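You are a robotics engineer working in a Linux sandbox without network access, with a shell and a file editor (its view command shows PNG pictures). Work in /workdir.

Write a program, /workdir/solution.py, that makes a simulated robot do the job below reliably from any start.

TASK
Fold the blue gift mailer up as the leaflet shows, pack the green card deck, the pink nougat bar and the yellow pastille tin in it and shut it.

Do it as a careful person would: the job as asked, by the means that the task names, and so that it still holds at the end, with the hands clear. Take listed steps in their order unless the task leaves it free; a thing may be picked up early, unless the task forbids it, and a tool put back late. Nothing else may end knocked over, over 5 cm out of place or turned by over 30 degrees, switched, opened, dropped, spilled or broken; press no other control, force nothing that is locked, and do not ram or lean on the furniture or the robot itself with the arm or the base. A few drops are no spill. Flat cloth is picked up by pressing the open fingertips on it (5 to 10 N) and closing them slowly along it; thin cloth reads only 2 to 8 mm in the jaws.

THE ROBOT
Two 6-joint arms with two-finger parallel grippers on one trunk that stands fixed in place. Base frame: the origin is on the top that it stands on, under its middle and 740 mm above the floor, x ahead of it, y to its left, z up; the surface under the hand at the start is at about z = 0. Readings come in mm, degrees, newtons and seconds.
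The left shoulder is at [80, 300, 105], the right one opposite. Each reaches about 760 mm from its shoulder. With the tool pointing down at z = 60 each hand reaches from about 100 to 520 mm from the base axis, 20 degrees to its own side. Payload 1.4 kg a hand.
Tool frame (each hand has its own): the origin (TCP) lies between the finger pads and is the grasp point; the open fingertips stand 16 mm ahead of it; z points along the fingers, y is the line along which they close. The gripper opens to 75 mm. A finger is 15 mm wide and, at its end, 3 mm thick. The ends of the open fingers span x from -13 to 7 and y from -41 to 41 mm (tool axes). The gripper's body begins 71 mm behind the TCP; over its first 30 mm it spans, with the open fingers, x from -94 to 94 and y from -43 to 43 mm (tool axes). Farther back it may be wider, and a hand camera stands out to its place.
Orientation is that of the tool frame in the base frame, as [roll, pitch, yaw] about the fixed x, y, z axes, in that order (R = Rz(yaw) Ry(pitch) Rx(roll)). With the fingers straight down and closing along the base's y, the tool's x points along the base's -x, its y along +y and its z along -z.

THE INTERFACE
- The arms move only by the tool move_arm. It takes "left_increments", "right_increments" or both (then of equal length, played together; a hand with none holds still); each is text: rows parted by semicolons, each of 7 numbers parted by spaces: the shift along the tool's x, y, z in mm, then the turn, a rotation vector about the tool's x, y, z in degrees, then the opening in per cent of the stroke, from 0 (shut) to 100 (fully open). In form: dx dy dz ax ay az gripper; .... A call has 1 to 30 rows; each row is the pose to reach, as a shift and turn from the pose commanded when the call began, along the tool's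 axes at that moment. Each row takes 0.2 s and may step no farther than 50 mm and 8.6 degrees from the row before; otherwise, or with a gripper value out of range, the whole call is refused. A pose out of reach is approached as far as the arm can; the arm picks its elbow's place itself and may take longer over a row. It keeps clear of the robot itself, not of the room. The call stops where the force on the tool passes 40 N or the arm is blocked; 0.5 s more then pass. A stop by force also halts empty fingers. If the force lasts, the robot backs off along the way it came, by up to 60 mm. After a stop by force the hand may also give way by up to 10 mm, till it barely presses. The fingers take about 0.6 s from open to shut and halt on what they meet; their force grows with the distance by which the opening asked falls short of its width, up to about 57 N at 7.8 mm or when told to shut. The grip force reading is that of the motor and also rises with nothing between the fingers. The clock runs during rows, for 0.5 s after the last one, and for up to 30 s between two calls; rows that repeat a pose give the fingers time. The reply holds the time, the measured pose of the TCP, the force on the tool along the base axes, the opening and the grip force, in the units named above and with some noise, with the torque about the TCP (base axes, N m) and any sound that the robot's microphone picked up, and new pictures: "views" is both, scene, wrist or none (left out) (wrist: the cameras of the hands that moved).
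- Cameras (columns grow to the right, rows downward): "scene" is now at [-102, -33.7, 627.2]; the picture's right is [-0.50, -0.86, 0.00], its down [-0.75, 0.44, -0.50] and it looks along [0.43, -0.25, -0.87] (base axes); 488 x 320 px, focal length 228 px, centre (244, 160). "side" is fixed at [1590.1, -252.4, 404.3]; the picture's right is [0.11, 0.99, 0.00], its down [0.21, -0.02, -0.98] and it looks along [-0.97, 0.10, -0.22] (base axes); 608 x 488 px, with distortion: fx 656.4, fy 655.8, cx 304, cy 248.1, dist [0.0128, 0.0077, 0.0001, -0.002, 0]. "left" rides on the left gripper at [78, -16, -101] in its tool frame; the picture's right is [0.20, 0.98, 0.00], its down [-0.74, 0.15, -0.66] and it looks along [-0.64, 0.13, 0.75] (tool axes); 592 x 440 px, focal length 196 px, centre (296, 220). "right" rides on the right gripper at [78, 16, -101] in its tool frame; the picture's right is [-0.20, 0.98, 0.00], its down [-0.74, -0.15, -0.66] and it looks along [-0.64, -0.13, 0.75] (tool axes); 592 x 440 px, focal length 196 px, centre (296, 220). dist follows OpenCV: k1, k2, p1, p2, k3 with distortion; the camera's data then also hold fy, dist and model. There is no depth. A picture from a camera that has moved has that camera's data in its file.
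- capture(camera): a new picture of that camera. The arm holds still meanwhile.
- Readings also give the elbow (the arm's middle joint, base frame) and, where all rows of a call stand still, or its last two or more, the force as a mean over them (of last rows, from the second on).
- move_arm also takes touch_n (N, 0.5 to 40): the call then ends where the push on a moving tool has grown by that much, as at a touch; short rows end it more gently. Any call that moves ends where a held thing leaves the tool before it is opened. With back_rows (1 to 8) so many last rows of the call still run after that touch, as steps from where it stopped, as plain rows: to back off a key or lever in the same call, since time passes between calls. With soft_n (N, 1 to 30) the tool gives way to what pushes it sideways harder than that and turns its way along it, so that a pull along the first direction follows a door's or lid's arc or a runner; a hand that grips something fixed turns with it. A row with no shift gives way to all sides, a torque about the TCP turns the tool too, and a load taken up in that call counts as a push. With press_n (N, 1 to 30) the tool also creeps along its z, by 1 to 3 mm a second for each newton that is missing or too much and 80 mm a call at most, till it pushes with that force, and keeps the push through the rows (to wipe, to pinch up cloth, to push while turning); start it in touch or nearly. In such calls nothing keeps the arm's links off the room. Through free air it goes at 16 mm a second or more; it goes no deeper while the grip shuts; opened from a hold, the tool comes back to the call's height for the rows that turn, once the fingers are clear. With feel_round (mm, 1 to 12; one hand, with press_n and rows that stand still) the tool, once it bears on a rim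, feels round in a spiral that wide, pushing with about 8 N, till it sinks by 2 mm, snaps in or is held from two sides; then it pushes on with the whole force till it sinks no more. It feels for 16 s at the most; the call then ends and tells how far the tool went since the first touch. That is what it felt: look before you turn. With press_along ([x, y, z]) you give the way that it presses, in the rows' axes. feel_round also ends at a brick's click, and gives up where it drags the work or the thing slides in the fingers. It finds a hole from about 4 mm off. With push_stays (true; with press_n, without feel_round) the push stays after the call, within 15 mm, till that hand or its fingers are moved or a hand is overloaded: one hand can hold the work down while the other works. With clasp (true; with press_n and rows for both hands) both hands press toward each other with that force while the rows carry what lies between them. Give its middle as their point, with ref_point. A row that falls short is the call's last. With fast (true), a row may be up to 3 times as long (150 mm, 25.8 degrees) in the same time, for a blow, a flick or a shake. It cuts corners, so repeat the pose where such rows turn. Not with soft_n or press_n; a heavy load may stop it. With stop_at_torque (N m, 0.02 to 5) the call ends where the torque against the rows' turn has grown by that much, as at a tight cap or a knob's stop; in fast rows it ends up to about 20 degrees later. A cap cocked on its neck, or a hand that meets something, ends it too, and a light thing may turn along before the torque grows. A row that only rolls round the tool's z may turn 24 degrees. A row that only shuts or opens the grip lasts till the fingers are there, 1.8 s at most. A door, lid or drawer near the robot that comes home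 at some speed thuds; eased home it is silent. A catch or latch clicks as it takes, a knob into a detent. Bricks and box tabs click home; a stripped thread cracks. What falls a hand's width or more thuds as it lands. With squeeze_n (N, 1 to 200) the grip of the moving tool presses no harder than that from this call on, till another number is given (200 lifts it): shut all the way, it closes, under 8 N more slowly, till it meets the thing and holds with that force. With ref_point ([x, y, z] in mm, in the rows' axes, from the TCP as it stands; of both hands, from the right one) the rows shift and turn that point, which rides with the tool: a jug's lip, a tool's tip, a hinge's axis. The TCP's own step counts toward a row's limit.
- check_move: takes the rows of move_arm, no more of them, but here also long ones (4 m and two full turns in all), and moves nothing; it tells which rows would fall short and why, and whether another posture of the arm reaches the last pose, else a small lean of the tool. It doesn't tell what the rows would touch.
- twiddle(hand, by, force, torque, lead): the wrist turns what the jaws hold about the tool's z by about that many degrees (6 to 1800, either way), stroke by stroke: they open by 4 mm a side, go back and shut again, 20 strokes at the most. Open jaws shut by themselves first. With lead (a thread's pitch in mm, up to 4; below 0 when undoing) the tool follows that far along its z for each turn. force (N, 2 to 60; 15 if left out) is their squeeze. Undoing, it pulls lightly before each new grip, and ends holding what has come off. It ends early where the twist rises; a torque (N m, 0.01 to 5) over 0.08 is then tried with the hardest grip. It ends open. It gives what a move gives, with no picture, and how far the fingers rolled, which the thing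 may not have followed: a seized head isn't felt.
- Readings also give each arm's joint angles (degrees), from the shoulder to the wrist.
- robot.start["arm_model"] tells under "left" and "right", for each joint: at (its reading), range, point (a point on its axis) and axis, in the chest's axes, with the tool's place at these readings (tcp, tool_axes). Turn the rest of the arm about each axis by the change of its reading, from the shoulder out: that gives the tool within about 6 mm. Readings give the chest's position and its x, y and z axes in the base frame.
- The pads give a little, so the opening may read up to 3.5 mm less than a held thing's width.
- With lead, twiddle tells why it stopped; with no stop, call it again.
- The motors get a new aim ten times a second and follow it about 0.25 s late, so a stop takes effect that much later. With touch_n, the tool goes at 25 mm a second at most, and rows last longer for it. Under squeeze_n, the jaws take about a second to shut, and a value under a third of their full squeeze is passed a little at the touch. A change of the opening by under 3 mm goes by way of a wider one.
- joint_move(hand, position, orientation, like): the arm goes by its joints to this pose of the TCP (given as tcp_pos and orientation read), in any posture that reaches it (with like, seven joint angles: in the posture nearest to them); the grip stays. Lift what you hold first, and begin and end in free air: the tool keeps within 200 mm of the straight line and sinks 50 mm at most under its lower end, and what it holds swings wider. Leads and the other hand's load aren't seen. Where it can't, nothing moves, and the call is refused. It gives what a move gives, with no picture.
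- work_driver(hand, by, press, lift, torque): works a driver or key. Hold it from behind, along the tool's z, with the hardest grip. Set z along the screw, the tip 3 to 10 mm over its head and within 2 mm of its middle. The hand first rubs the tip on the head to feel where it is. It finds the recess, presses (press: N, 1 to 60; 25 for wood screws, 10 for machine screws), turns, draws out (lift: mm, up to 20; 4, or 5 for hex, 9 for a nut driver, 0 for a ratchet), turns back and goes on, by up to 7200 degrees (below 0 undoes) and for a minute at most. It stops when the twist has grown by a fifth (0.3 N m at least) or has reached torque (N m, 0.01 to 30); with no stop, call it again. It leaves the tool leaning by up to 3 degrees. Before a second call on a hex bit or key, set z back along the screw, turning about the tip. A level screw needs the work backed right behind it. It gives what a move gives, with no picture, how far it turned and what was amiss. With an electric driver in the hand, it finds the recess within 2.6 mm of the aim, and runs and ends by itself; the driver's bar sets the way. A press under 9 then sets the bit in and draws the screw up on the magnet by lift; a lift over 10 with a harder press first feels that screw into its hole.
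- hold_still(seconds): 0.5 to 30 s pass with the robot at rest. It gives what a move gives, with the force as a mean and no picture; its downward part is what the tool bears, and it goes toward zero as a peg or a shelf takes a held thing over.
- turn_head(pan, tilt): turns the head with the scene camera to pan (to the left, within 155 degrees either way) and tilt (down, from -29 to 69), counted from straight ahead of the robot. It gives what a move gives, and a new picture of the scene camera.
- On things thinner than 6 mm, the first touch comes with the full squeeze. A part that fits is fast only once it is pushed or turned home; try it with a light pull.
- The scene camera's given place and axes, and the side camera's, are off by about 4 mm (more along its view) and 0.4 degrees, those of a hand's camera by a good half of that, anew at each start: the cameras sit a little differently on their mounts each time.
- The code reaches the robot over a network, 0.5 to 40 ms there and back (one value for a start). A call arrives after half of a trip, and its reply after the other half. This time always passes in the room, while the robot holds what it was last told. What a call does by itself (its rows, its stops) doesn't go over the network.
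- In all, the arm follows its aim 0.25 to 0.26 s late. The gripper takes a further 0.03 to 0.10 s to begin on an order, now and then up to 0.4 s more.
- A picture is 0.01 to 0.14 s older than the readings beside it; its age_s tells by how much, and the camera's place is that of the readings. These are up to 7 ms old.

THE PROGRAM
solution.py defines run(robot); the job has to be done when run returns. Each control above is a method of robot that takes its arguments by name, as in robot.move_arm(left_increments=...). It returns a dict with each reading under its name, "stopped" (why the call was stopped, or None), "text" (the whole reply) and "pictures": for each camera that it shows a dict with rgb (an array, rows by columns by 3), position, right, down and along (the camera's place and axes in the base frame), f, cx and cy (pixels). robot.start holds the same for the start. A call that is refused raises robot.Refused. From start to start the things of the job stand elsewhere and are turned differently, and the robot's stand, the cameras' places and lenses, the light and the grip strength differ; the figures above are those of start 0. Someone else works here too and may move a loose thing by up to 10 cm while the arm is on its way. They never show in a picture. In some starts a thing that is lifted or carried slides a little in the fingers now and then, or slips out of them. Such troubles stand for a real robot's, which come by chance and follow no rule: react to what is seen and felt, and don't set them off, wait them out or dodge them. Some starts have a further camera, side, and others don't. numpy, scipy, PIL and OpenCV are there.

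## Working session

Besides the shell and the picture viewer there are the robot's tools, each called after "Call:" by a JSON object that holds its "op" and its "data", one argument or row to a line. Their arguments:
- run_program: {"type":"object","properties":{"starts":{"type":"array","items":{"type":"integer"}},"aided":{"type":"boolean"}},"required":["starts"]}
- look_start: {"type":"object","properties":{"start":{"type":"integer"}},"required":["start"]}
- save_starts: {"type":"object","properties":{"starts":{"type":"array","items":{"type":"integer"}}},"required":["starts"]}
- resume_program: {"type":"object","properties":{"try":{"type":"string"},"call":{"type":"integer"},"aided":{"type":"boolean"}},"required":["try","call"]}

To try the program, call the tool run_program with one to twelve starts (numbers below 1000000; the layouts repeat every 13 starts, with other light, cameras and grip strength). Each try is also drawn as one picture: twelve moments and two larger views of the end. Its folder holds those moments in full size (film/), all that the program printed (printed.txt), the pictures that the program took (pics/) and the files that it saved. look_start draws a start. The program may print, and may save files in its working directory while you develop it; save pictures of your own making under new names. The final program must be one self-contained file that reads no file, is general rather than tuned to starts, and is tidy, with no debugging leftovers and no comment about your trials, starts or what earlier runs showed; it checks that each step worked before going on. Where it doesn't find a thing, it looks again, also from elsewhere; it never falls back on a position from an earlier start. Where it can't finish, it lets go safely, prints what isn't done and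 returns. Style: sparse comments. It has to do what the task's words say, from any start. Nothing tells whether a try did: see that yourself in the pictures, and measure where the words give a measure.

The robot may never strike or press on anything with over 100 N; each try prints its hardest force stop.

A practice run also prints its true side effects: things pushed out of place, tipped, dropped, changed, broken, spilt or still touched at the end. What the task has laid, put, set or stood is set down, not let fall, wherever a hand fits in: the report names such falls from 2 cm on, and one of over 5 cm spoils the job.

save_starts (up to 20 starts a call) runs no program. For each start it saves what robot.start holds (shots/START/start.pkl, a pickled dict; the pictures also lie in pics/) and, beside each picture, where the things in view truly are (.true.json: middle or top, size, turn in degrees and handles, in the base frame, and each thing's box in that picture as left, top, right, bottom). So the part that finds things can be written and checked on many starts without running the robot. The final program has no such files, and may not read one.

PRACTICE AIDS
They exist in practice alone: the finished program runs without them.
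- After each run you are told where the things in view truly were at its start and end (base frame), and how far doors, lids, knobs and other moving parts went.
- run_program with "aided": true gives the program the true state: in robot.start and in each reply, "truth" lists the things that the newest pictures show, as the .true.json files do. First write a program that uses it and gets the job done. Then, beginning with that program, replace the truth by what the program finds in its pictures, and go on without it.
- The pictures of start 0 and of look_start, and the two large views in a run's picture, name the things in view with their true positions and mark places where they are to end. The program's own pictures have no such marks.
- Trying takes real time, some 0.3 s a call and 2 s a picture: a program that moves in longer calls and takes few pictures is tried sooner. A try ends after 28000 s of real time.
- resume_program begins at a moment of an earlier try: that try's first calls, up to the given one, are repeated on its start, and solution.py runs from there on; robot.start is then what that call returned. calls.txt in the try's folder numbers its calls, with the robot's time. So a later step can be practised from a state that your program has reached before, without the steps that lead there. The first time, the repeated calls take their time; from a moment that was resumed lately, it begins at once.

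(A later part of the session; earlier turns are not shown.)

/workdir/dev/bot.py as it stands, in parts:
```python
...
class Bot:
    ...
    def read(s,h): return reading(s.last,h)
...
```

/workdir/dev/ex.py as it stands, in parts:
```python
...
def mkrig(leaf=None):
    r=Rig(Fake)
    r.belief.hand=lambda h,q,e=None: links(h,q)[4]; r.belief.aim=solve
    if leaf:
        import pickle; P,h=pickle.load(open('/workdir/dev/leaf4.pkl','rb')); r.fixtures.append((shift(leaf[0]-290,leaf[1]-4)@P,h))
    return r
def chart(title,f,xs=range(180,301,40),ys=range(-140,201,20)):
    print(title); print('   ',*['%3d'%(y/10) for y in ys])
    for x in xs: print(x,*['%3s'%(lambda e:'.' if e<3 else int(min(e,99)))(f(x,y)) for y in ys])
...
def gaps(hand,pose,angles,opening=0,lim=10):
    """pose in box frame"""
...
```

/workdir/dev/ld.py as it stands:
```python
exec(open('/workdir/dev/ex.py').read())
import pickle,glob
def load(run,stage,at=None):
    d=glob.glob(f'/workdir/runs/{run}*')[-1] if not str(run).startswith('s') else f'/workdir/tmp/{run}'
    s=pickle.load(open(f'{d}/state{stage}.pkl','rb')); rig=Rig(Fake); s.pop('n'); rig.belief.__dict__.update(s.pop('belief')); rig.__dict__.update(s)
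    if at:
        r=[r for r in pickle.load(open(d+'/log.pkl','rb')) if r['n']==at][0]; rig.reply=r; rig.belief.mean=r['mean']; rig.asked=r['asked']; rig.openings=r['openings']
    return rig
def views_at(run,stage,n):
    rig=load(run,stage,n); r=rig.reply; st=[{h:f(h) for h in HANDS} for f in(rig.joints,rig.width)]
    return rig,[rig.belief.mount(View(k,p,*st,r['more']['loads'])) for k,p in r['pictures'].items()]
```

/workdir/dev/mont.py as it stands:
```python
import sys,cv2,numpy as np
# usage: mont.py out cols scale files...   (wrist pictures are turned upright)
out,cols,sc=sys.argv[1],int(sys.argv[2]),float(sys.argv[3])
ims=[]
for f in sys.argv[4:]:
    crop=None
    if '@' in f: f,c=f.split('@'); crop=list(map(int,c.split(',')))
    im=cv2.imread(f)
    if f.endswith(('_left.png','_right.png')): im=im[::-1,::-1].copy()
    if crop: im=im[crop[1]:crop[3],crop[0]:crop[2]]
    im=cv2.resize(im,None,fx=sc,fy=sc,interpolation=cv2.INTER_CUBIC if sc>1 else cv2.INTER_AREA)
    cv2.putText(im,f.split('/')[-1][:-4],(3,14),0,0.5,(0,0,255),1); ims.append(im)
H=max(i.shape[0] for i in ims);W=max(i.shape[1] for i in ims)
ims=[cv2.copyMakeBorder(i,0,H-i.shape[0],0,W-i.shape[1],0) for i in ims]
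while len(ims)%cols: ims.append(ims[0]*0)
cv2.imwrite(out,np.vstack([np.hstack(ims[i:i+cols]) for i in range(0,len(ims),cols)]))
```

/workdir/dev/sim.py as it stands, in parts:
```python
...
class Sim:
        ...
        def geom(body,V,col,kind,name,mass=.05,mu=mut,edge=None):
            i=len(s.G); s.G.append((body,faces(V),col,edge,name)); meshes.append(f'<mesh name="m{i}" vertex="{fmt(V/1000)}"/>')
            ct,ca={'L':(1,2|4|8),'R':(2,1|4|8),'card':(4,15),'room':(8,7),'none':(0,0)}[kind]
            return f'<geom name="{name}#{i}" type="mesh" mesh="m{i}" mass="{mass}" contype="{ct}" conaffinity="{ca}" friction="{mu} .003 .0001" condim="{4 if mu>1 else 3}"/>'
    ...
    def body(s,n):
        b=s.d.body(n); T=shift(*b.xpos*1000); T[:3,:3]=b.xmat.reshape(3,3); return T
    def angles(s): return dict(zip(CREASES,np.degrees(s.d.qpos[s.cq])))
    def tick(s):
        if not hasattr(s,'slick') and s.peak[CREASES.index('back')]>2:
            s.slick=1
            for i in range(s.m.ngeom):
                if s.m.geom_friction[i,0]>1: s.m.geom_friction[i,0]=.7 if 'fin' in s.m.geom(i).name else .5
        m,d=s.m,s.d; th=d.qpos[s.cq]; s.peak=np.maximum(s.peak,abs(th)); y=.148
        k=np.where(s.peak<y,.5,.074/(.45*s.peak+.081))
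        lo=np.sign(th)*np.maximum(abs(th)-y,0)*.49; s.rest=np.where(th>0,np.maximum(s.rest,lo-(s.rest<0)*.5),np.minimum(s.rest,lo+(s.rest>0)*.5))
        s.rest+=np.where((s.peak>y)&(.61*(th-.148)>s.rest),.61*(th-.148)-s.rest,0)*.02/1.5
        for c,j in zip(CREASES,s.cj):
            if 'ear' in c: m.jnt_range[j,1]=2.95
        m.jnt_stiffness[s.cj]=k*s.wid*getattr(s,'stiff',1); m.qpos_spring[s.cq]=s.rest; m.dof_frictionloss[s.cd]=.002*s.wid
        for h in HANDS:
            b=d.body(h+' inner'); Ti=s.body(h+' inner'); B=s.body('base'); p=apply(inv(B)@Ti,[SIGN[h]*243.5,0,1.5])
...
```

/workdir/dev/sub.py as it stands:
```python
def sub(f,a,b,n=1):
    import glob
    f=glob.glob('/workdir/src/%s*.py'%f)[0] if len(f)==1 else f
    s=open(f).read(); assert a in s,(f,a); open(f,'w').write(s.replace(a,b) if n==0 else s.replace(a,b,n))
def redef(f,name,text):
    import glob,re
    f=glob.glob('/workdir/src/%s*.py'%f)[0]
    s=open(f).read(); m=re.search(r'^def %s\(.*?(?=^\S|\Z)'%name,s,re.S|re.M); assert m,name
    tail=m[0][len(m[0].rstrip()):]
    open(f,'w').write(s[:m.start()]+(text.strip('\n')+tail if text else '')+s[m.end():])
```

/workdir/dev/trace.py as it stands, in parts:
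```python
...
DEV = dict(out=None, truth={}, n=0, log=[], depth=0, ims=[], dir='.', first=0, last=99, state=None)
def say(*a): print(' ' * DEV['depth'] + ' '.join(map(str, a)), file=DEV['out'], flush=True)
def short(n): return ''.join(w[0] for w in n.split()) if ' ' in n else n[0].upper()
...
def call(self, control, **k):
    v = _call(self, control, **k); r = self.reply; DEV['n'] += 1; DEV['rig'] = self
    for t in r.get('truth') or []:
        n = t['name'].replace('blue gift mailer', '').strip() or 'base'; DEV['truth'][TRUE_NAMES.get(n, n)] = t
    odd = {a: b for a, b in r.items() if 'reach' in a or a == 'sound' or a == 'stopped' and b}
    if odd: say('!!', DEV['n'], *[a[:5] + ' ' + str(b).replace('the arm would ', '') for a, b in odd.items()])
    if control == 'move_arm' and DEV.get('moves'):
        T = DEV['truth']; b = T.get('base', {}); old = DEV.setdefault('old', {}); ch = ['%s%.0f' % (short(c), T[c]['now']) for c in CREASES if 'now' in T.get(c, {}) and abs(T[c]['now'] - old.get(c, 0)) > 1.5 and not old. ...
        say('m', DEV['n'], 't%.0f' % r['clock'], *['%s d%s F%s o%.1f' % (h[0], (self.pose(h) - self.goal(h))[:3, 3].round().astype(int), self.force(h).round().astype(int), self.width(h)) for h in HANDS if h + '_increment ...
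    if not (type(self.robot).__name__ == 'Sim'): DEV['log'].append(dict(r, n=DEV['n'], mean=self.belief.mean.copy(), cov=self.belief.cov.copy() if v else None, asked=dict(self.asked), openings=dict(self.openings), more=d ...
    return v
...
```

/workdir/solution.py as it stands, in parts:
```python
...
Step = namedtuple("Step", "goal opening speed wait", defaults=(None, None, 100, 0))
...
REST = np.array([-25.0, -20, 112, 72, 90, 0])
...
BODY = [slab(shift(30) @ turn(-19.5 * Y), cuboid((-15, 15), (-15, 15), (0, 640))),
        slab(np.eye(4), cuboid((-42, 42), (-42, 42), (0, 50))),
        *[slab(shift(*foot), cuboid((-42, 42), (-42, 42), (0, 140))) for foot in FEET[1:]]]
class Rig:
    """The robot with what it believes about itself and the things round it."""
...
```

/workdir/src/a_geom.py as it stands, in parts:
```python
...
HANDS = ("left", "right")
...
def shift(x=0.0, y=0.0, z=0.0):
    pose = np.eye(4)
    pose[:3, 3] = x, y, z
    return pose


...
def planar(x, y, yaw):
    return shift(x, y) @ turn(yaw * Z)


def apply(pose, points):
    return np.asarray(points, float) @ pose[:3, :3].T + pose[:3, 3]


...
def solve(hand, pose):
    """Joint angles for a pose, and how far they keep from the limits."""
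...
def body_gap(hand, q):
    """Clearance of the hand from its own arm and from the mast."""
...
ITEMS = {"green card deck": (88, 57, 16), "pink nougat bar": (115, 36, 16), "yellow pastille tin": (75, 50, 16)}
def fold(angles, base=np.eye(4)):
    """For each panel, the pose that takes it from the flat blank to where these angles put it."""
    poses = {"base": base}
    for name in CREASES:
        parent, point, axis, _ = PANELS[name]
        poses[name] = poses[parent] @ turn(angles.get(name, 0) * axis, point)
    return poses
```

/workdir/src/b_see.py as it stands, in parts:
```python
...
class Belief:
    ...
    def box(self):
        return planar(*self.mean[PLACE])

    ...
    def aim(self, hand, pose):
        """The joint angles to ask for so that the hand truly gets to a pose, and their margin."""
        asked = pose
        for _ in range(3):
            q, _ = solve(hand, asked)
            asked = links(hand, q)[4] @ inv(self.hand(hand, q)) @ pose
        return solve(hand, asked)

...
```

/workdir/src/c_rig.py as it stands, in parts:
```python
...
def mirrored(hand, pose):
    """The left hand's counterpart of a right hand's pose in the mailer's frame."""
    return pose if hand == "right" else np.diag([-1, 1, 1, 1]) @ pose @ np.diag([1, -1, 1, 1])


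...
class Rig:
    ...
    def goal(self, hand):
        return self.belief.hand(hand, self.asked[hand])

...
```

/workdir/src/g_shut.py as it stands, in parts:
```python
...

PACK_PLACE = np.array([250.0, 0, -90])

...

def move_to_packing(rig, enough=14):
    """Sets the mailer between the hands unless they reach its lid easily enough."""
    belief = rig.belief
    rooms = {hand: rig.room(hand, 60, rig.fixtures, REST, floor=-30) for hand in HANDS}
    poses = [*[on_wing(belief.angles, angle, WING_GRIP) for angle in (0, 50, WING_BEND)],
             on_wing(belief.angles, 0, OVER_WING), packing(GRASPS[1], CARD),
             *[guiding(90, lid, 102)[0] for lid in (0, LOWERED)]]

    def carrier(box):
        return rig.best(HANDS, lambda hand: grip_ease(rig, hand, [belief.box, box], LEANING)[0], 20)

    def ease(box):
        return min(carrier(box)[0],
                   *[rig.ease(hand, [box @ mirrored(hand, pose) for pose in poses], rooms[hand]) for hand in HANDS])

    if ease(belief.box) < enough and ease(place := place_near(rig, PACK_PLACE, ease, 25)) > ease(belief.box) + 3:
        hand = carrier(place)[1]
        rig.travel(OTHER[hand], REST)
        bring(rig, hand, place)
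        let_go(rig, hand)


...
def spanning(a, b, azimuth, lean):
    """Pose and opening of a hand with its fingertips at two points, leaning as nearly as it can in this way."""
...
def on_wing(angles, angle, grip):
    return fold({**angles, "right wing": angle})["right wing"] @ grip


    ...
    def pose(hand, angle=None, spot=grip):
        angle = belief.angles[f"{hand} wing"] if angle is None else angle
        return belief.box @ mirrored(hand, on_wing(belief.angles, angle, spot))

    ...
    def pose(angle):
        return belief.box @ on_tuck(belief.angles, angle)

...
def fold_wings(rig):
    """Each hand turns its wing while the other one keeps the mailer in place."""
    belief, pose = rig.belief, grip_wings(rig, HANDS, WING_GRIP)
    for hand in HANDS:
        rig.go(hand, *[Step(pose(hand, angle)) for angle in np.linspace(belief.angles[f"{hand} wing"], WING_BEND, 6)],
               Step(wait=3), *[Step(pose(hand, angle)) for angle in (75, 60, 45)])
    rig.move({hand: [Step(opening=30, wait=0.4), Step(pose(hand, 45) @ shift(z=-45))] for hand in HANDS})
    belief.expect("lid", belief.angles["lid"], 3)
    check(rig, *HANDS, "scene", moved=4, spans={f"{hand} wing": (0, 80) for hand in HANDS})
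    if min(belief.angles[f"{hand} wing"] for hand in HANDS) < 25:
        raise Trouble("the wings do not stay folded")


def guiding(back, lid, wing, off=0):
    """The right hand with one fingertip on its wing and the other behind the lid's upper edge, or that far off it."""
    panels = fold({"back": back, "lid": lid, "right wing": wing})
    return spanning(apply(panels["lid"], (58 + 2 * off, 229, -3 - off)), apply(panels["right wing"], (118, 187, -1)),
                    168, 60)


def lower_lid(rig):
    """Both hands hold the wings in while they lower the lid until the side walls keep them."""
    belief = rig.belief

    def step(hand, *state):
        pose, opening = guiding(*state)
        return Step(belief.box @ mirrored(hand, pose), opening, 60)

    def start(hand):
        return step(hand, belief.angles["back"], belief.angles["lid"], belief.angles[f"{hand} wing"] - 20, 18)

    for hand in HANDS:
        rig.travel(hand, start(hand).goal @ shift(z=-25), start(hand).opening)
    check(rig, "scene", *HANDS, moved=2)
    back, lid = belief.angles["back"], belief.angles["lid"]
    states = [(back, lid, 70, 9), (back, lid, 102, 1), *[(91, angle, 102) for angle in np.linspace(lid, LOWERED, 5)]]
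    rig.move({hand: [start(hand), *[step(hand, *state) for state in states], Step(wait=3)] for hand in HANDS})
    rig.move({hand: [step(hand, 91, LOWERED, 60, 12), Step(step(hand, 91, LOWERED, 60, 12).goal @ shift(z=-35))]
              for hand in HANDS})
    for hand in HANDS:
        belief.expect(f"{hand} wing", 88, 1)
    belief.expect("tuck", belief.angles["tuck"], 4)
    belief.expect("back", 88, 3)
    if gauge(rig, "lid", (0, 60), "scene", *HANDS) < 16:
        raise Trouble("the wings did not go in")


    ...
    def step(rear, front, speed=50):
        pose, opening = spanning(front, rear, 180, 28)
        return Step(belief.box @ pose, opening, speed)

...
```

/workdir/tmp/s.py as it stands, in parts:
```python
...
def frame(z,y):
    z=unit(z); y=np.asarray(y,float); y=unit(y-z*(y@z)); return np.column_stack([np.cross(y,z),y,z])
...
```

```bash
cd /workdir; cat > tmp/e.py <<'E'
exec(open('/workdir/dev/sub.py').read())
sub('g','Step(pose(hand, 45) @ shift(z=-45))]','Step(pose(hand, 45, OVER_WING))]')
E
python tmp/e.py; cat > tmp/t1.py <<'E'
exec(open('/workdir/dev/ld.py').read())
rig=load('075',17,374); B=rig.belief; A=B.angles
for h in HANDS:
  for nm,p in [('w%d'%a,on_wing(A,a,WING_GRIP)) for a in (0,30,45,60,88)]+[('back',on_wing(A,45,WING_GRIP)@shift(z=-29)),('over',on_wing(A,45,OVER_WING)),('g0',guiding(84,0,25,18)[0]@shift(z=-25)),('g1',guiding(91,44,102)[0]),('g2',guiding(91,44,60,12)[0]@shift(z=-35))]:
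    q,m=B.aim(h,B.box@mirrored(h,p)); print(h[0],nm,q.round(),round(m),round(body_gap(h,q)))
E
python tmp/t1.py; ./mk 17 20 075_start3 moves=1
```

```text
l w0 [ 17.   6. 107.  58.  26. -73.] 24 135
l w30 [ 26. -23. 135.  16.  49. -19.] 40 119
l w45 [ 36. -31. 140.  12.  71.  -3.] 35 101
l w60 [ 50. -32. 139.  13.  96.  11.] 36 95
l w88 [ 69. -17. 126.  29. 133.  44.] 45 87
l back [ 33. -37. 139.  20.  69.  -5.] 36 81
l over [ 35. -30. 128.  23.  70.  -4.] 47 117
l g0 [ 11.   5. 109.  52.  34.  55.] 32 140
l g1 [ 24. -15. 151. -12.  29.  55.] 24 91
l g2 [  8. -17. 143.  22.  19.  33.] 17 60
r w0 [ -1. -11. 125.  62.  28. -74.] 26 89
r w30 [ 13. -44. 145.  30.  56. -18.] 30 29
r w45 [ 31. -50. 147.  29.  85.   1.] 28 16
r w60 [ 51. -46. 144.  32. 114.  19.] 31 30
r w88 [ 68. -19. 126.  57. 145.  64.] 31 74
r back [ 30. -56. 144.  38.  83.   0.] 31 -2
r over [ 29. -47. 135.  38.  83.   0.] 40 37
r g0 [ -9. -12. 125.  61.  36.  50.] 27 90
r g1 [ 10. -41. 165.   2.  36.  58.] 10 9
r g2 [-13. -37. 153.  46.  20.  23.] 18 2
resume at call 364
```

```bash
cd /workdir; cat > tmp/e.py <<'E'
exec(open('/workdir/dev/sub.py').read())
sub('g','Step(step(hand, 91, LOWERED, 60, 12).goal @ shift(z=-35))]','Step(shift(z=40) @ step(hand, 91, LOWERED, 40, 22).goal)]')
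sub('g','PACK_PLACE = np.array([250.0, 0, -90])','PACK_PLACE = np.array([270.0, 0, -90])')
sub('g','def move_to_packing(rig, enough=14)','def move_to_packing(rig, enough=24)')
sub('g','PACK_PLACE, ease, 25))','PACK_PLACE, ease, 30))')
E
python tmp/e.py;  ./rs 3 17 20 | tail -3;  ./so 3 17 12 150; ./mk 17 20 075_start3 moves=1
```

```text
fit 383 slr 0.93 box [243.4 -23.6 -99.4] t0 l[-0.3 0.8 -0.2] F 85/85 B 85/85 T 60/60 lw 47/47 rw 47/47
 fit 389 slr 0.98 box [241.5 -22.8 -99.1] t0 l[0.2 1.7 -0.1] F 85/85 B 89/91 L 33/30 T 59/60 lw 88/88 rw 88/88
 hits {'Lfin-left wing': 9, 'Rfin-right wing': 8, 'Lfin-lid': 3, 'Rfin-lid': 1, 'Rfin-tuck': 2, 'Lfin-tuck': 3}
== done 18 call 389 t645 cpu5
== 19 shut the lid
fit 393 sr 0.95 box [242. -22.4 -99.2] t0 r[-2. 0.6 0.1] F 85/85 B 90/91 L 32/30 T 59/60 lw 88/88 rw 88/88
 fit 399 sr 0.97 box [246.4 -22. -99.1] t0 r[-1.8 4.4 0.4] F 90/85 B 87/90 L 88/92 T 90/87 lw 88/88 rw 88/88
 hits {'Rfin-tuck': 13, 'Rfin-lid': 8}
== done 19 call 399 t667 cpu5
ALL DONE
end t666.7 {} box [246.4 -22. -99.1] t0 r[-1.8 4.4 0.4] F 90/85 B 87/90 L 88/92 T 90/87 lw 88/88 rw 88/88
items ([246.4, -38.2, 11.1], -94.7, 0) ([248.1, -32.5, 27.2], 84.2, 0) ([248.2, -32.3, 43.2], 84.9, 0)
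resume at call 364
```

Call:
{"op": "resume_program", "data": {
  "try": "075_start3",
  "call": 364,
  "aided": true
}}

```text
start 3: the program ran to its end; ended at 733 s after 25 calls; force stops 0; side effects: none; picture: runs/076_start3/film.png
truly, at the start (base frame, mm): blue gift mailer middle [184.0, 52.0, 2.0], turned -112.0 degrees; green card deck middle [422.0, 190.0, 8.0], turned 55.0 degrees; blue gift mailer inside top [188.0, 50.0, 3.0], turned -112.0 degrees; pink nougat bar middle [229.0, -412.0, 8.0], turned 85.0 degrees; yellow pastille tin middle [254.0, -214.0, 8.0], turned 125.0 degrees; mailer leaflet middle [428.0, -342.0, 133.0], turned -94.0 degrees; blue gift mailer left inner wall middle [262.0, 246.0, 2.0], turned to 0.0 degrees (shut 90.0, open 0.0); blue gift mailer left wall top middle [248.0, 209.0, 2.0], turned to 0.0 degrees (shut 90.0, open 0.0); blue gift mailer right lid wing middle [309.0, -116.0, 2.0], turned to 0.0 degrees (shut 90.0, open 0.0); blue gift mailer left back ear middle [309.0, 124.0, 2.0], turned to 0.0 degrees (shut 90.0, open 0.0); blue gift mailer left outer wall middle [233.0, 172.0, 2.0], turned to -0.0 degrees (shut 90.0, open 0.0); blue gift mailer left lid wing middle [391.0, 86.0, 2.0], turned to 0.0 degrees (shut 90.0, open 0.0); blue gift mailer right back ear middle [224.0, -87.0, 2.0], turned to 0.0 degrees (shut 90.0, open 0.0); blue gift mailer right inner wall middle [106.0, -142.0, 2.0], turned to 0.0 degrees (shut 90.0, open 0.0); blue gift mailer right wall top middle [121.0, -106.0, 2.0], turned to 0.0 degrees (shut 90.0, open 0.0); blue gift mailer left front ear middle [144.0, 191.0, 2.0], turned to -0.0 degrees (shut 90.0, open 0.0)
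truly, at the end (base frame, mm): blue gift mailer middle [145.0, -5.0, 2.0], turned -101.0 degrees; green card deck middle [151.0, -4.0, 11.0], turned -100.0 degrees; blue gift mailer inside top [149.0, -6.0, 3.0], turned -101.0 degrees; pink nougat bar middle [150.0, -5.0, 27.0], turned 78.0 degrees; yellow pastille tin middle [73.0, -467.0, 8.0], turned 0.0 degrees; blue gift mailer left lid wing middle [210.0, 85.0, 127.0], turned to 47.7 degrees (shut 90.0, open 0.0); blue gift mailer right lid wing middle [172.0, -113.0, 127.0], turned to 46.2 degrees (shut 90.0, open 0.0); blue gift mailer tuck flap middle [188.0, -13.0, 197.0], turned to 59.8 degrees (shut 90.0, open 0.0); blue gift mailer lid middle [210.0, -18.0, 126.0], turned to 1.5 degrees (shut 90.0, open 0.0); blue gift mailer right wall top middle [128.0, -94.0, 75.0], turned to 87.5 degrees (shut 90.0, open 0.0); blue gift mailer left wall top middle [162.0, 84.0, 75.0], turned to 89.8 degrees (shut 90.0, open 0.0); blue gift mailer left back ear middle [196.0, 77.0, 39.0], turned to 89.4 degrees (shut 90.0, open 0.0); blue gift mailer right back ear middle [161.0, -100.0, 39.0], turned to 89.4 degrees (shut 90.0, open 0.0); blue gift mailer right outer wall middle [127.0, -97.0, 38.0], turned to 89.6 degrees (shut 90.0, open 0.0); blue gift mailer left outer wall middle [163.0, 87.0, 38.0], turned to 89.6 degrees (shut 90.0, open 0.0); blue gift mailer right inner wall middle [129.0, -90.0, 39.0], turned to 92.0 degrees (shut 90.0, open 0.0)
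truly, parts that move: blue gift mailer left inner wall turns from 90 (shut) to 0 (open) degrees: 0 at the start, 0 to 89.7 on the way, 89.7 at the end; blue gift mailer left wall top turns from 90 (shut) to 0 (open) degrees: 0 at the start, 0 to 89.8 on the way, 89.8 at the end; blue gift mailer right lid wing turns from 90 (shut) to 0 (open) degrees: 0 at the start, 0 to 85.1 on the way, 46.2 at the end; blue gift mailer left back ear turns from 90 (shut) to 0 (open) degrees: 0 at the start, 0 to 89.4 on the way, 89.4 at the end; blue gift mailer left outer wall turns from 90 (shut) to 0 (open) degrees: -0 at the start, -0 to 89.6 on the way, 89.6 at the end; blue gift mailer left lid wing turns from 90 (shut) to 0 (open) degrees: 0 at the start, -1.2 to 87.7 on the way, 47.7 at the end; blue gift mailer right back ear turns from 90 (shut) to 0 (open) degrees: 0 at the start, 0 to 89.4 on the way, 89.4 at the end; blue gift mailer right inner wall turns from 90 (shut) to 0 (open) degrees: 0 at the start, 0 to 92 on the way, 92 at the end
failed
```

```bash
cd /workdir; ./so last 17 22 180
```

```text
 fit 369 lrs 0.94 box [234.5 -29.6 -99.5] err [4.5 6.4 0.5] z2 t0 F 84/nan B 84/nan T 62/61 rw 6/1
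 m 370 t686 l d[-2 0 1] F[1 1 1] o2.2 r d[-1 0 1] F[-2 0 0] o2.2 | 230 -35 2 -101 1 rbe89 rw4
m 371 t693 l d[-1 -1 1] F[-1 1 0] o2.2 | 232 -36 2 -101 1 lfe89 lw88
m 372 t698 l d[2 -1 2] F[-3 2 0] o2.2 | 232 -35 3 -101 1 lw46
m 373 t705 r d[-1 0 0] F[0 -1 0] o2.2 | 233 -32 2 -103 0 lw48 rw85
m 374 t710 r d[1 0 1] F[-1 0 -2] o2.2 | 234 -34 2 -102 0 rw44
m 375 t712 l d[0 1 -2] F[-1 0 -2] o30.4 r d[0 0 0] F[-2 0 -2] o30.4 | 234 -34 2 -102 0
fit 378 lrs 0.98 box [238.4 -28.8 -101.3] err [4.4 5.2 0.7] z2 t0 F 84/nan B 84/nan T 61/60 lw 46/47 rw 44/43
== done 17 call 378 t712 cpu1
== 18 lead the wings in
m 379 t717 l d[-1 0 -1] F[-2 0 0] o59.4 | 234 -34 2 -102 0
m 380 t722 r d[1 0 1] F[0 1 0] o59.4 | 234 -34 2 -102 0
fit 383 slr 0.94 box [238.2 -28.4 -101.5] err [4.2 5.6 0.5] z2 t0 F 85/nan B 84/nan T 62/60 lw 46/47 rw 44/43
m 384 t729 l d[0 0 -1] F[1 1 0] o61.8 r d[1 0 1] F[0 0 0] o61.2 | 146 -5 2 -101 0 B84 L4 rw46
m 385 t731 l d[0 0 -1] F[1 1 1] o61.8 r d[1 0 1] F[1 0 -1] o61.2 | 146 -5 2 -101 0
m 386 t733 l d[0 0 0] F[2 0 0] o65.8 r d[1 0 -2] F[0 -1 1] o66.2 | 145 -5 2 -101 0 L2
 fit 389 slr 0.17 box [238.6 -24.3 -102.6] err [93.6 -19.3 -1.6] z2 t0 F 85/nan B 90/84 L 40/2 T 63/60 lw 88/48 rw 88/46
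 fit 389 slr 0.24 box [235.9 -19. -103.5] err [90.9 -14. -2.5] z2 t0 F 85/nan B 92/84 L 35/2 T 62/60 lw 88/48 rw 88/46
 fit 389 slr 0.29 box [236.5 -21.2 -105.4] err [91.5 -16.2 -4.4] z2 t0 F 85/nan B 93/84 L 33/2 T 62/60 lw 88/48 rw 88/46
FAILED ['run:2171', 'lower_lid:2035', 'gauge:1029', 'check:1024'] Trouble('the mailer is not as it should be')
end t733.0 {} box [238.2 -28.4 -101.5] err [93.2 -23.4 -0.5] z2 t0 F 85/nan B 88/84 T 62/60 lw 88/48 rw 88/46
items ([151.0, -4.0, 11.0], -100.0, 0) ([150.0, -5.0, 27.0], 78.0, 0) ([73.0, -467.0, 8.0], 0.0, 0)
```

```bash
cd /workdir; ls runs/076_start3/film runs/076_start3/*.jpg; rm -f tmp/a.png; python dev/mont.py tmp/a.png 2 1 runs/076_start3/ov_383_l.jpg runs/076_start3/ov_383_r.jpg
```

```text
runs/076_start3/ov_369_l.jpg
runs/076_start3/ov_369_r.jpg
runs/076_start3/ov_369_s.jpg
runs/076_start3/ov_378_l.jpg
runs/076_start3/ov_378_r.jpg
runs/076_start3/ov_378_s.jpg
runs/076_start3/ov_383_l.jpg
runs/076_start3/ov_383_r.jpg
runs/076_start3/ov_383_s.jpg
runs/076_start3/ov_389_l.jpg
runs/076_start3/ov_389_r.jpg
runs/076_start3/ov_389_s.jpg

runs/076_start3/film:
00_649s.png
01_649s.png
02_682s.png
03_682s.png
04_712s.png
05_712s.png
06_722s.png
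07_722s.png
08_733s.png
09_733s.png
10_733s.png
11_733s.png
```

View /workdir/tmp/a.png

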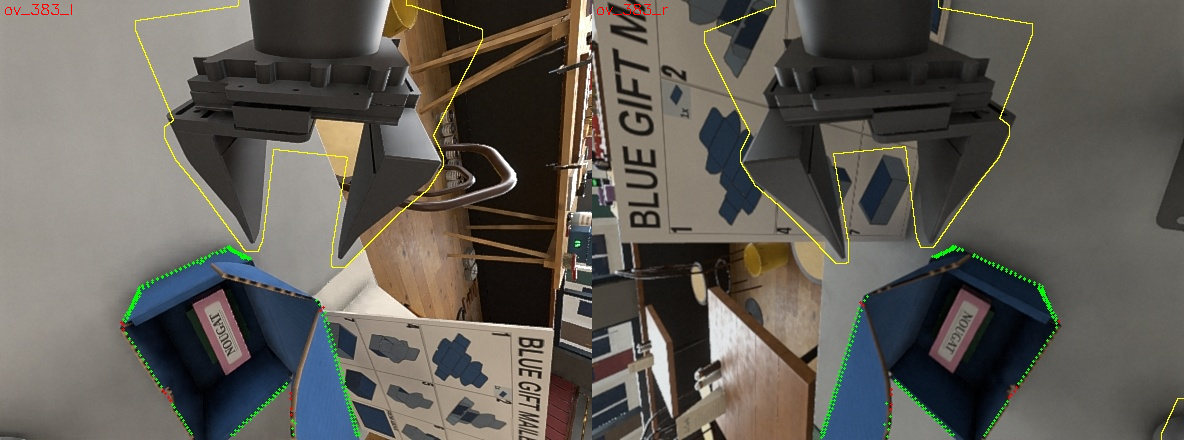

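```bash
cd /workdir; cat > tmp/e.py <<'E'
exec(open('/workdir/dev/sub.py').read())
sub('/workdir/dev/sim.py',"        m,d=s.m,s.d; th=","""        if getattr(s,'light',1)!=getattr(s,'lit',1):
            for n in ITEMS: b=s.m.body(n); f=s.light/getattr(s,'lit',1); b.mass*=f; b.inertia*=f
            s.lit=s.light
        if hasattr(s,'fmu'):
            for i in range(s.m.ngeom):
                if 'fin' in s.m.geom(i).name: s.m.geom_friction[i,0]=s.fmu
            del s.fmu
        m,d=s.m,s.d; th=""")
E
python tmp/e.py; cp -r tmp/s3 tmp/s3b; for o in "light=.35" "light=.35 fmu=.5" "light=.2 stiff=1.2"; do ./rs 3 18 18 moves=1 $o;  ./so 3 18 12 150 | grep -E "m 384|hits"; done
```

```text
m 384 t642 l d[4 0 0] F[0 3 0] o61.3 r d[2 -1 0] F[-1 -2 2] o61.3 | 245 -23 2 -100 1 B91 L43 lw98 rw100
 hits {'Lfin-left wing': 9, 'Rfin-right wing': 8, 'Lfin-lid': 2, 'Rfin-lid': 2, 'Lfin-tuck': 3, 'Rfin-tuck': 1}
m 384 t642 l d[3 0 0] F[0 2 0] o61.4 r d[1 -1 0] F[-1 -2 1] o61.4 | 244 -23 2 -100 0 B91 L43 lw97 rw101
 hits {'Lfin-left wing': 9, 'Rfin-right wing': 8, 'Lfin-lid': 5, 'Rfin-lid': 2, 'Rfin-tuck': 2, 'Lfin-tuck': 2}
m 384 t642 l d[3 0 0] F[0 2 0] o61.3 r d[1 -1 0] F[-1 -2 1] o61.3 | 244 -23 2 -100 0 B91 L43 lw98 rw100
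 hits {'Lfin-left wing': 9, 'Rfin-right wing': 8, 'Lfin-lid': 2, 'Rfin-lid': 1, 'Lfin-tuck': 5, 'Rfin-tuck': 2}
```

```bash
cd /workdir; cat film | head -20; cat > tmp/x_w.py <<'E'
import mujoco, sim as _S
_t=_S.Sim.tick
def _tick(s):
    _t(s)
    if round(s.d.time/.02)%15==0:
        f=np.zeros(6); tot={}; R=s.body('base')[:3,:3]
        for i,(a,b) in enumerate(s.d.contact.geom):
            a,b=s.names[a],s.names[b]
            if a[0]=='L' or b[0]=='L' or 'left' in a+b or not({a,b}&{'lid','tuck','right wing'} or a[0]=='R' or b[0]=='R' or {a,b}=={'table','base'}): continue
            mujoco.mj_contactForce(s.m,s.d,i,f); w=R.T@s.d.contact.frame[i].reshape(3,3).T@f[:3]; key='-'.join(sorted((a,b))).replace('right ',''); tot[key]=tot.get(key,0)+w*(1 if a<b else -1)
        A=s.angles()
        if any(k[0]=='R' for k in tot): say('  w %.1f'%s.d.time,s.body('base')[:2,3].round(),*['%s%.0f'%(short(c),A[c]) for c in('back','lid','tuck','right wing')],*['%s%s'%kv for kv in tot.items()])
_S.Sim.tick=_tick
E
./rs 3 18 18 light=.35 x=tmp/x_w.py; ./so 3 18 40 170 | grep " w " | head -16
```

```text
#!/usr/bin/env python
"""film seed t0 t1 n [ex,ey,ez (box frame eye)] [ax,ay,az] [f]"""
import sys,pickle; sys.path.insert(0,'/workdir/dev'); from sim import *
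a=sys.argv; s=Sim.__new__(Sim); s.__dict__=pickle.load(open(f'/workdir/tmp/s{a[1]}/end.pkl','rb')); ims=[]; B=None
for t in np.linspace(float(a[2]),float(a[3]),int(a[4])):
    tt,q=min(s.frames,key=lambda f:abs(f[0]-t)); s.d.qpos[:]=q; mujoco.mj_kinematics(s.m,s.d)
    if B is None: B=s.body('base'); B=planar(*B[:2,3],-90)
    im=s.view(apply(B,eval(a[5]) if a[5:] else (200,-420,330)),apply(B,eval(a[6]) if a[6:] else (0,0,60)),float(a[7]) if a[7:] else 330,340,260).copy(); cv2.putText(im,'%.1f'%tt,(4,14),0,.5,(255,255,0)); ims.append(im)
while len(ims)%4: ims.append(im*0)
cv2.imwrite('/workdir/tmp/a.png',np.vstack([np.hstack(ims[i:i+4]) for i in range(0,len(ims),4)])[...,::-1])Traceback (most recent call last):
  File "/workdir/./rs", line 7, in <module>
    a=[x for x in sys.argv[1:] if '=' not in x]; kw={k:eval(v) for k,v in(x.split('=') for x in sys.argv[1:] if '=' in x)}
                                                       ~~~~^^^
  File "<string>", line 1, in <module>
NameError: name 'tmp' is not defined
```

```bash
cd /workdir; sed -i "s/kw={k:eval(v) for/kw={k:v if k=='x' else eval(v) for/" rs; ./rs 3 18 18 light=.35 x=tmp/x_w.py; ./so 3 18 40 170 | grep " w " | head -14
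```

```text
 w 636.3 [246. -23.] B85 L-0 T60 rw67 base-table[-0.1 -0.1 -0.6] Rfin-wing[-1.6 -0.1 0.4]
 w 636.6 [246. -23.] B85 L1 T60 rw89 Rfin-wing[-2.9 0. 0.1]
 w 636.9 [246. -23.] B88 L1 T60 rw101 base-table[-0.3 -0.3 -1.1] Rfin-wing[-3.2 -0.2 0.5]
 w 637.2 [246. -23.] B91 L3 T60 rw101 base-table[-0.3 -0.3 -1.8] Rfin-wing[-3.1 -0.3 0.4]
 w 637.5 [246. -23.] B91 L8 T60 rw102 base-table[-0. -1.3 -3. ] Rfin-wing[-3.1 -0.7 -0.7]
 w 637.8 [246. -23.] B91 L12 T60 rw102 base-table[-0.1 -1.6 -3.5] Rfin-wing[-3. -0.7 -1.1]
 w 638.1 [245. -23.] B91 L17 T60 rw102 base-table[-0.1 -1.6 -3.5] Rfin-wing[-2.9 -0.7 -1.1]
 w 638.4 [246. -23.] B91 L22 T60 rw102 base-table[0.1 -1.4 -3.4] Rfin-wing[-2.7 -0.6 -1. ]
 w 638.7 [246. -23.] B91 L27 T60 rw101 base-table[0.1 -1.3 -3.4] Rfin-lid[-0. -0. -0.1] Rfin-wing[-2.6 -0.4 -0.8]
 w 639.0 [245. -23.] B91 L33 T60 rw101 base-table[0. -1.2 -3.3] Rfin-lid[0. -0.2 -0.6] Rfin-wing[-2.5 -0.2 -0.4]
 w 639.3 [245. -23.] B91 L38 T60 rw101 base-table[0.4 -1.2 -3.3] Rfin-lid[0.4 -0.2 -0.9] Rfin-wing[-2.4 -0.1 0.2]
 w 639.6 [245. -23.] B91 L42 T60 rw100 base-table[0.3 -1.4 -3.5] Rfin-lid[0.4 0.2 -1.1] Rfin-wing[-2.5 -0.6 0.3]
 w 639.9 [245. -23.] B91 L43 T60 rw100 base-table[0.1 -1.6 -3.5] Rfin-lid[-0.7 0.5 -1.4] Rfin-wing[-2.4 -0.9 0.5]
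 w 640.2 [245. -23.] B91 L43 T60 rw100 base-table[0. -1.6 -3.5] Rfin-lid[-0.7 0.5 -1.3] Rfin-wing[-2.5 -1. 0.4]
```

```bash
cd /workdir; cat > tmp/e.py <<'E'
exec(open('/workdir/dev/sub.py').read())
sub('/workdir/dev/sim.py',"        m,d=s.m,s.d; th=","""        if hasattr(s,'tmu'):
            g=s.m.geom('table#'); g.priority=1; g.friction[0]=s.tmu; del s.tmu
        m,d=s.m,s.d; th=""")
E
python tmp/e.py; for o in "light=.35 tmu=.35" "light=.35 tmu=.25" "light=.7 tmu=.3 stiff=1.5" "light=.7 tmu=.5 stiff=2" "light=.35 tmu=.4 fmu=.4"; do ./rs 3 18 18 moves=1 $o;  ./so 3 18 22 150 | grep -E "m 384"; done
```

```text
m 384 t642 l d[1 1 1] F[-1 3 0] o61.5 r d[0 -1 0] F[-1 -2 1] o61.4 | 242 -23 2 -100 0 B91 L43 lw98 rw101
m 384 t642 l d[1 1 1] F[-1 3 0] o61.4 r d[0 0 0] F[-2 -2 1] o61.4 | 241 -23 2 -100 0 B91 L42 lw98 rw101
m 384 t642 l d[1 1 1] F[-1 3 0] o61.5 r d[0 0 0] F[-1 -2 1] o61.4 | 242 -23 2 -99 0 B91 L43 lw97 rw102
m 384 t642 l d[2 1 0] F[0 4 0] o61.6 r d[1 -1 0] F[-1 -3 1] o61.6 | 244 -23 2 -100 0 B91 L43 lw97 rw101
m 384 t642 l d[2 1 0] F[0 2 0] o61.4 r d[1 -1 0] F[-1 -2 1] o61.4 | 243 -23 2 -99 0 B91 L43 lw97 rw101
```

```bash
cd /workdir; cat > tmp/t1.py <<'E'
import pickle,glob
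for run in ('074','075','076'):
    L=pickle.load(open(glob.glob(f'/workdir/runs/{run}*')[0]+'/log.pkl','rb'))
    for key in ('left lid wing','right lid wing','mailer lid'):
        print(run,key,[t['now'] for r in L for t in r.get('truth') or [] if t['name'].endswith(key) and not r['pictures']])
print([ (k,v) for k,v in L[-6].items() if k in('text',)])
print([t for t in L[-1]['truth'] if 'lid' in t['name']][:2])
E
python tmp/t1.py; ls runs/076_start3; tail -8 runs/076_start3/calls.txt | cut -c1-150
```

```text
074 left lid wing [-1.2, -1.2, -1.2, 1.9, 88.5, 42.7, 42.7, 42.7, 49.5, 35.3, 35.3, 93.5, 87.7, 66.4, 70.2]
074 right lid wing [0.6, 5.7, 89.0, 42.1, 42.1, 42.1, 42.1, 42.1, 42.1, 42.1, 42.1, 42.1, 42.1]
074 mailer lid [-0.2, 0.1, 0.2, -0.3, -0.3, -0.3, 0.1, -0.6, -0.4, -0.4, -0.4, -0.2, 0.1, 0.1, 3.1, 2.7, 2.9, 1.8]
075 left lid wing [-1.2, -0.5, -0.5, 1.7, 1.7, 1.4, 1.4, 1.4, 0.7, 88.0, 46.5, 47.7, 46.8, 46.8]
075 right lid wing [0.6, 0.6, 0.6, 0.6, 0.6, 0.6, 0.6, 0.6, 0.6, 4.4, 4.3, 3.8, 85.8, 43.9, 43.9]
075 mailer lid [-0.2, -0.2, -0.2, -0.1, 0.2, 0.1, -0.0, -0.0, -0.0, -0.0, 0.7, 1.6, 1.1, 0.2]
076 left lid wing [1.4, 1.4, 1.0, 87.7, 46.3, 48.1, 47.2, 47.2, 47.2, 47.2, 47.7, 47.7, 47.7]
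076 right lid wing [0.6, 0.6, 4.5, 4.7, 4.2, 85.1, 43.5, 43.3, 43.3, 43.3, 46.2, 46.2, 46.2]
076 mailer lid [-0.0, -0.0, 0.2, 0.8, 0.6, 0.2, 0.1, 0.1, 0.1, 3.7, 3.7, 1.5]
[('text', "clock: 729.1\nleft_tcp_pos: [232.6, 51.1, 134.8]\nleft_orientation: [-105.7, 3.6, 178.0]\nleft_contact_force: [1.0, 0.7, 0.2]\nleft_mean force: [1.05, 0.23, 0.75]\nleft_wrist_torque: [0.0, 0.07, -0.01]\nleft_opening: 61.8\nleft_grip_force: 0.4\nleft_joint angles: [22.4, -11.7, 0.0, 148.2, -8.9, 26.2, 51.7]\nleft_elbow: [28.9, 312.9, 364.0]\nright_tcp_pos: [213.8, -110.4, 115.9]\nright_orientation: [110.2, 1.4, 158.2]\nright_contact_force: [0.0, -0.5, 0.0]\nright_mean force: [0.25, 0.36, -0.46]\nright_wrist_torque: [0.03, -0.02, -0.06]\nright_opening: 61.2\nright_grip_force: 0.0\nright_joint angles: [12.0, -43.6, 0.0, 166.2, 0.7, 39.1, 61.6]\nright_elbow: [-99.2, -334.1, 296.1]\nleft joints allow a turn about the tool's z of: [180.0, -60.0]\nright joints allow a turn about the tool's z of: [50.0, -190.0]\nchest position: [0.1, -0.1, 105.1]\nchest axes: [[1.0, 0.0, 0.0], [0.0, 1.0, 0.0], [0.0, 0.0, 1.0]]\nhead pan, tilt: [0.0, 61.9]\nstops so far: 1, the hardest at 43 N")]
[{'name': 'blue gift mailer left lid wing', 'centre': [210.0, 85.0, 127.0], 'handles': [[194.0, 108.0, 139.0]], 'moves': 'turns', 'axis': [0.08, -0.02, 1.0], 'pivot': [226.0, 63.0, 125.0], 'now': 47.7, 'shut_open': [90.0, 0.0]}, {'name': 'blue gift mailer right lid wing', 'centre': [172.0, -113.0, 127.0], 'handles': [[148.0, -129.0, 139.0]], 'moves': 'turns', 'axis': [-0.08, 0.02, -1.0], 'pivot': [195.0, -98.0, 125.0], 'now': 46.2, 'shut_open': [90.0, 0.0]}]
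calls.txt
film
film.png
log.pkl
out.txt
ov_369_l.jpg
ov_369_r.jpg
ov_369_s.jpg
ov_378_l.jpg
ov_378_r.jpg
ov_378_s.jpg
ov_383_l.jpg
ov_383_r.jpg
ov_383_s.jpg
ov_389_l.jpg
ov_389_r.jpg
ov_389_s.jpg
pics
printed.txt
solution.py
state18.pkl
382 722.1 s capture
383 722.2 s capture
384 729.1 s move_arm
385 731.2 s move_arm
386 733.0 s move_arm
387 733.0 s capture
388 733.1 s capture
389 733.1 s capture
```

```bash
cd /workdir; cat >> dev/trace.py <<'E'
_move = Rig.move
def move(self, plans, **k):
    if DEV.get('moves') != 3 or any(s.goal is not None and s.goal.ndim == 1 for p in plans.values() for s in p): return _move(self, plans, **k)
    for steps in itertools.zip_longest(*plans.values(), fillvalue=Step()): _move(self, {h: [s] for h, s in zip(plans, steps)}, **k)
Rig.move = move
E
sed -i "s/or DEV\['moves'\] > 1\]/or DEV['moves'] == 2]/" dev/trace.py
cat > tmp/t1.py <<'E'
exec(open('/workdir/dev/ld.py').read())
rig=mkrig()
def guiding(back, lid, wing, tuck, off=0,az=168,le=60):
    panels = fold({"back": back, "lid": lid, "right wing": wing, "tuck": tuck})
    return spanning(apply(panels["tuck"], (62 + off, 252, -1 - off)), apply(panels["right wing"], (118, 192, -1)), az, le)
A=dict(load('074',18).belief.angles)
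room=rig.room('right',60,BODY,REST,floor=0)
for az,le in ((168,60),(160,45),(180,45),(175,30)):
    S=[(84,0,27,60,12),(84,0,40,88),(84,0,100,88),(91,20,100,88),(91,44,100,88),(91,44,55,65,12)]
    G=[guiding(*(s+(0,))[:5],az,le) for s in S]
    print(az,le)
    for s,(p,o) in zip(S,G): print('  ',round(o),solve('right',planar(260,0,-90)@p)[0].round().astype(int),gaps('right',p,{**A,'back':s[0],'lid':s[1],'right wing':max(47,s[2],88*(s[1]>9)),'tuck':s[3]},round(o),6))
    chart('guide',lambda x,y:rig.ease('right',[planar(x,y,-90)@p for p,o in G],room),range(210,301,30),range(-60,61,20))
E
python tmp/t1.py
```

```text
168 60
   75 [ 10  -6 117  41  40  37] {'fin-rw': 5}
   65 [ 19  -5 109  51  57  35] {'fin-tuck': 3, 'fin-rw': 1}
   48 [ 13 -13 134  17  36  67] {'fin-tuck': 1, 'fin-rw': 1}
   48 [ 14 -22 148   3  31  51] {'fin-lid': 2, 'fin-tuck': 0, 'fin-rw': 0}
   48 [ 17 -22 151   2  30  27] {'fin-lid': -1, 'fin-tuck': 0, 'fin-rw': 0}
   70 [ 15 -27 144  22  34  15] {}
guide
     -6  -4  -2   0   2   4   6
210   .   .   9  28  30  31  33
240   .   .  11  29  39  40  42
270  16  18  27  42  50  50  52
300  35  39  44  50  57  62  64
160 45
   75 [ 11 -12 122  34  45  43] {'fin-rw': 6}
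   65 [ 20  -9 113  47  60  38] {'fin-tuck': 3, 'fin-rw': 1}
   48 [ 17 -22 139  13  49  74] {'fin-tuck': 1, 'fin-rw': 1}
   48 [ 16 -27 152  -3  36  56] {'fin-lid': 4, 'fin-tuck': 1, 'fin-rw': 1}
   48 [ 17 -20 148   7  29  23] {'fin-lid': -1, 'fin-tuck': 0, 'fin-rw': 0}
   70 [ 16 -23 140  28  34  10] {}
guide
     -6  -4  -2   0   2   4   6
210   .   .   9  26  31  32  34
240   .   .  13  29  39  40  42
270  22  25  32  44  49  50  52
300  36  39  43  49  55  60  62
180 45
   75 [  9   3 108  53  36  27] {}
   65 [17  4 99 63 51 27] {'fin-tuck': 4, 'fin-rw': 1}
   48 [ 12 -10 132  19  33  64] {'fin-lid': 6, 'fin-tuck': 1, 'fin-rw': 1}
   48 [ 14 -10 136  21  23  34] {'fin-lid': 0, 'fin-tuck': 0, 'fin-rw': 0}
   48 [ 19  -5 130  37  26   0] {'fin-lid': -3, 'fin-tuck': -2, 'fin-rw': 0}
   70 [ 18  -9 125  49  34  -5] {}
guide
     -6  -4  -2   0   2   4   6
210   .   .  15  31  47  54  55
240  23  25  34  44  50  56  62
270  31  35  38  42  47  52  58
300  27  33  37  41  45  49  54
175 30
   75 [ 10  -3 113  46  38  33] {'fin-rw': 6}
   65 [ 18   0 103  58  53  30] {'fin-tuck': 3, 'fin-rw': 1}
   48 [ 15 -20 138  14  45  72] {'fin-tuck': 1, 'fin-rw': 1}
   48 [ 14 -13 139  15  25  39] {'fin-lid': 1, 'fin-tuck': 0, 'fin-rw': 0}
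   48 [ 19   1 123  48  27  -8] {'fin-lid': -3, 'fin-tuck': -3, 'fin-rw': -1}
   70 [ 19  -4 119  57  35 -11] {}
guide
     -6  -4  -2   0   2   4   6
210   5  12  22  36  49  49  50
240  24  37  42  48  52  55  58
270  23  35  40  45  51  53  55
300  20  31  39  44  49  51  53
```

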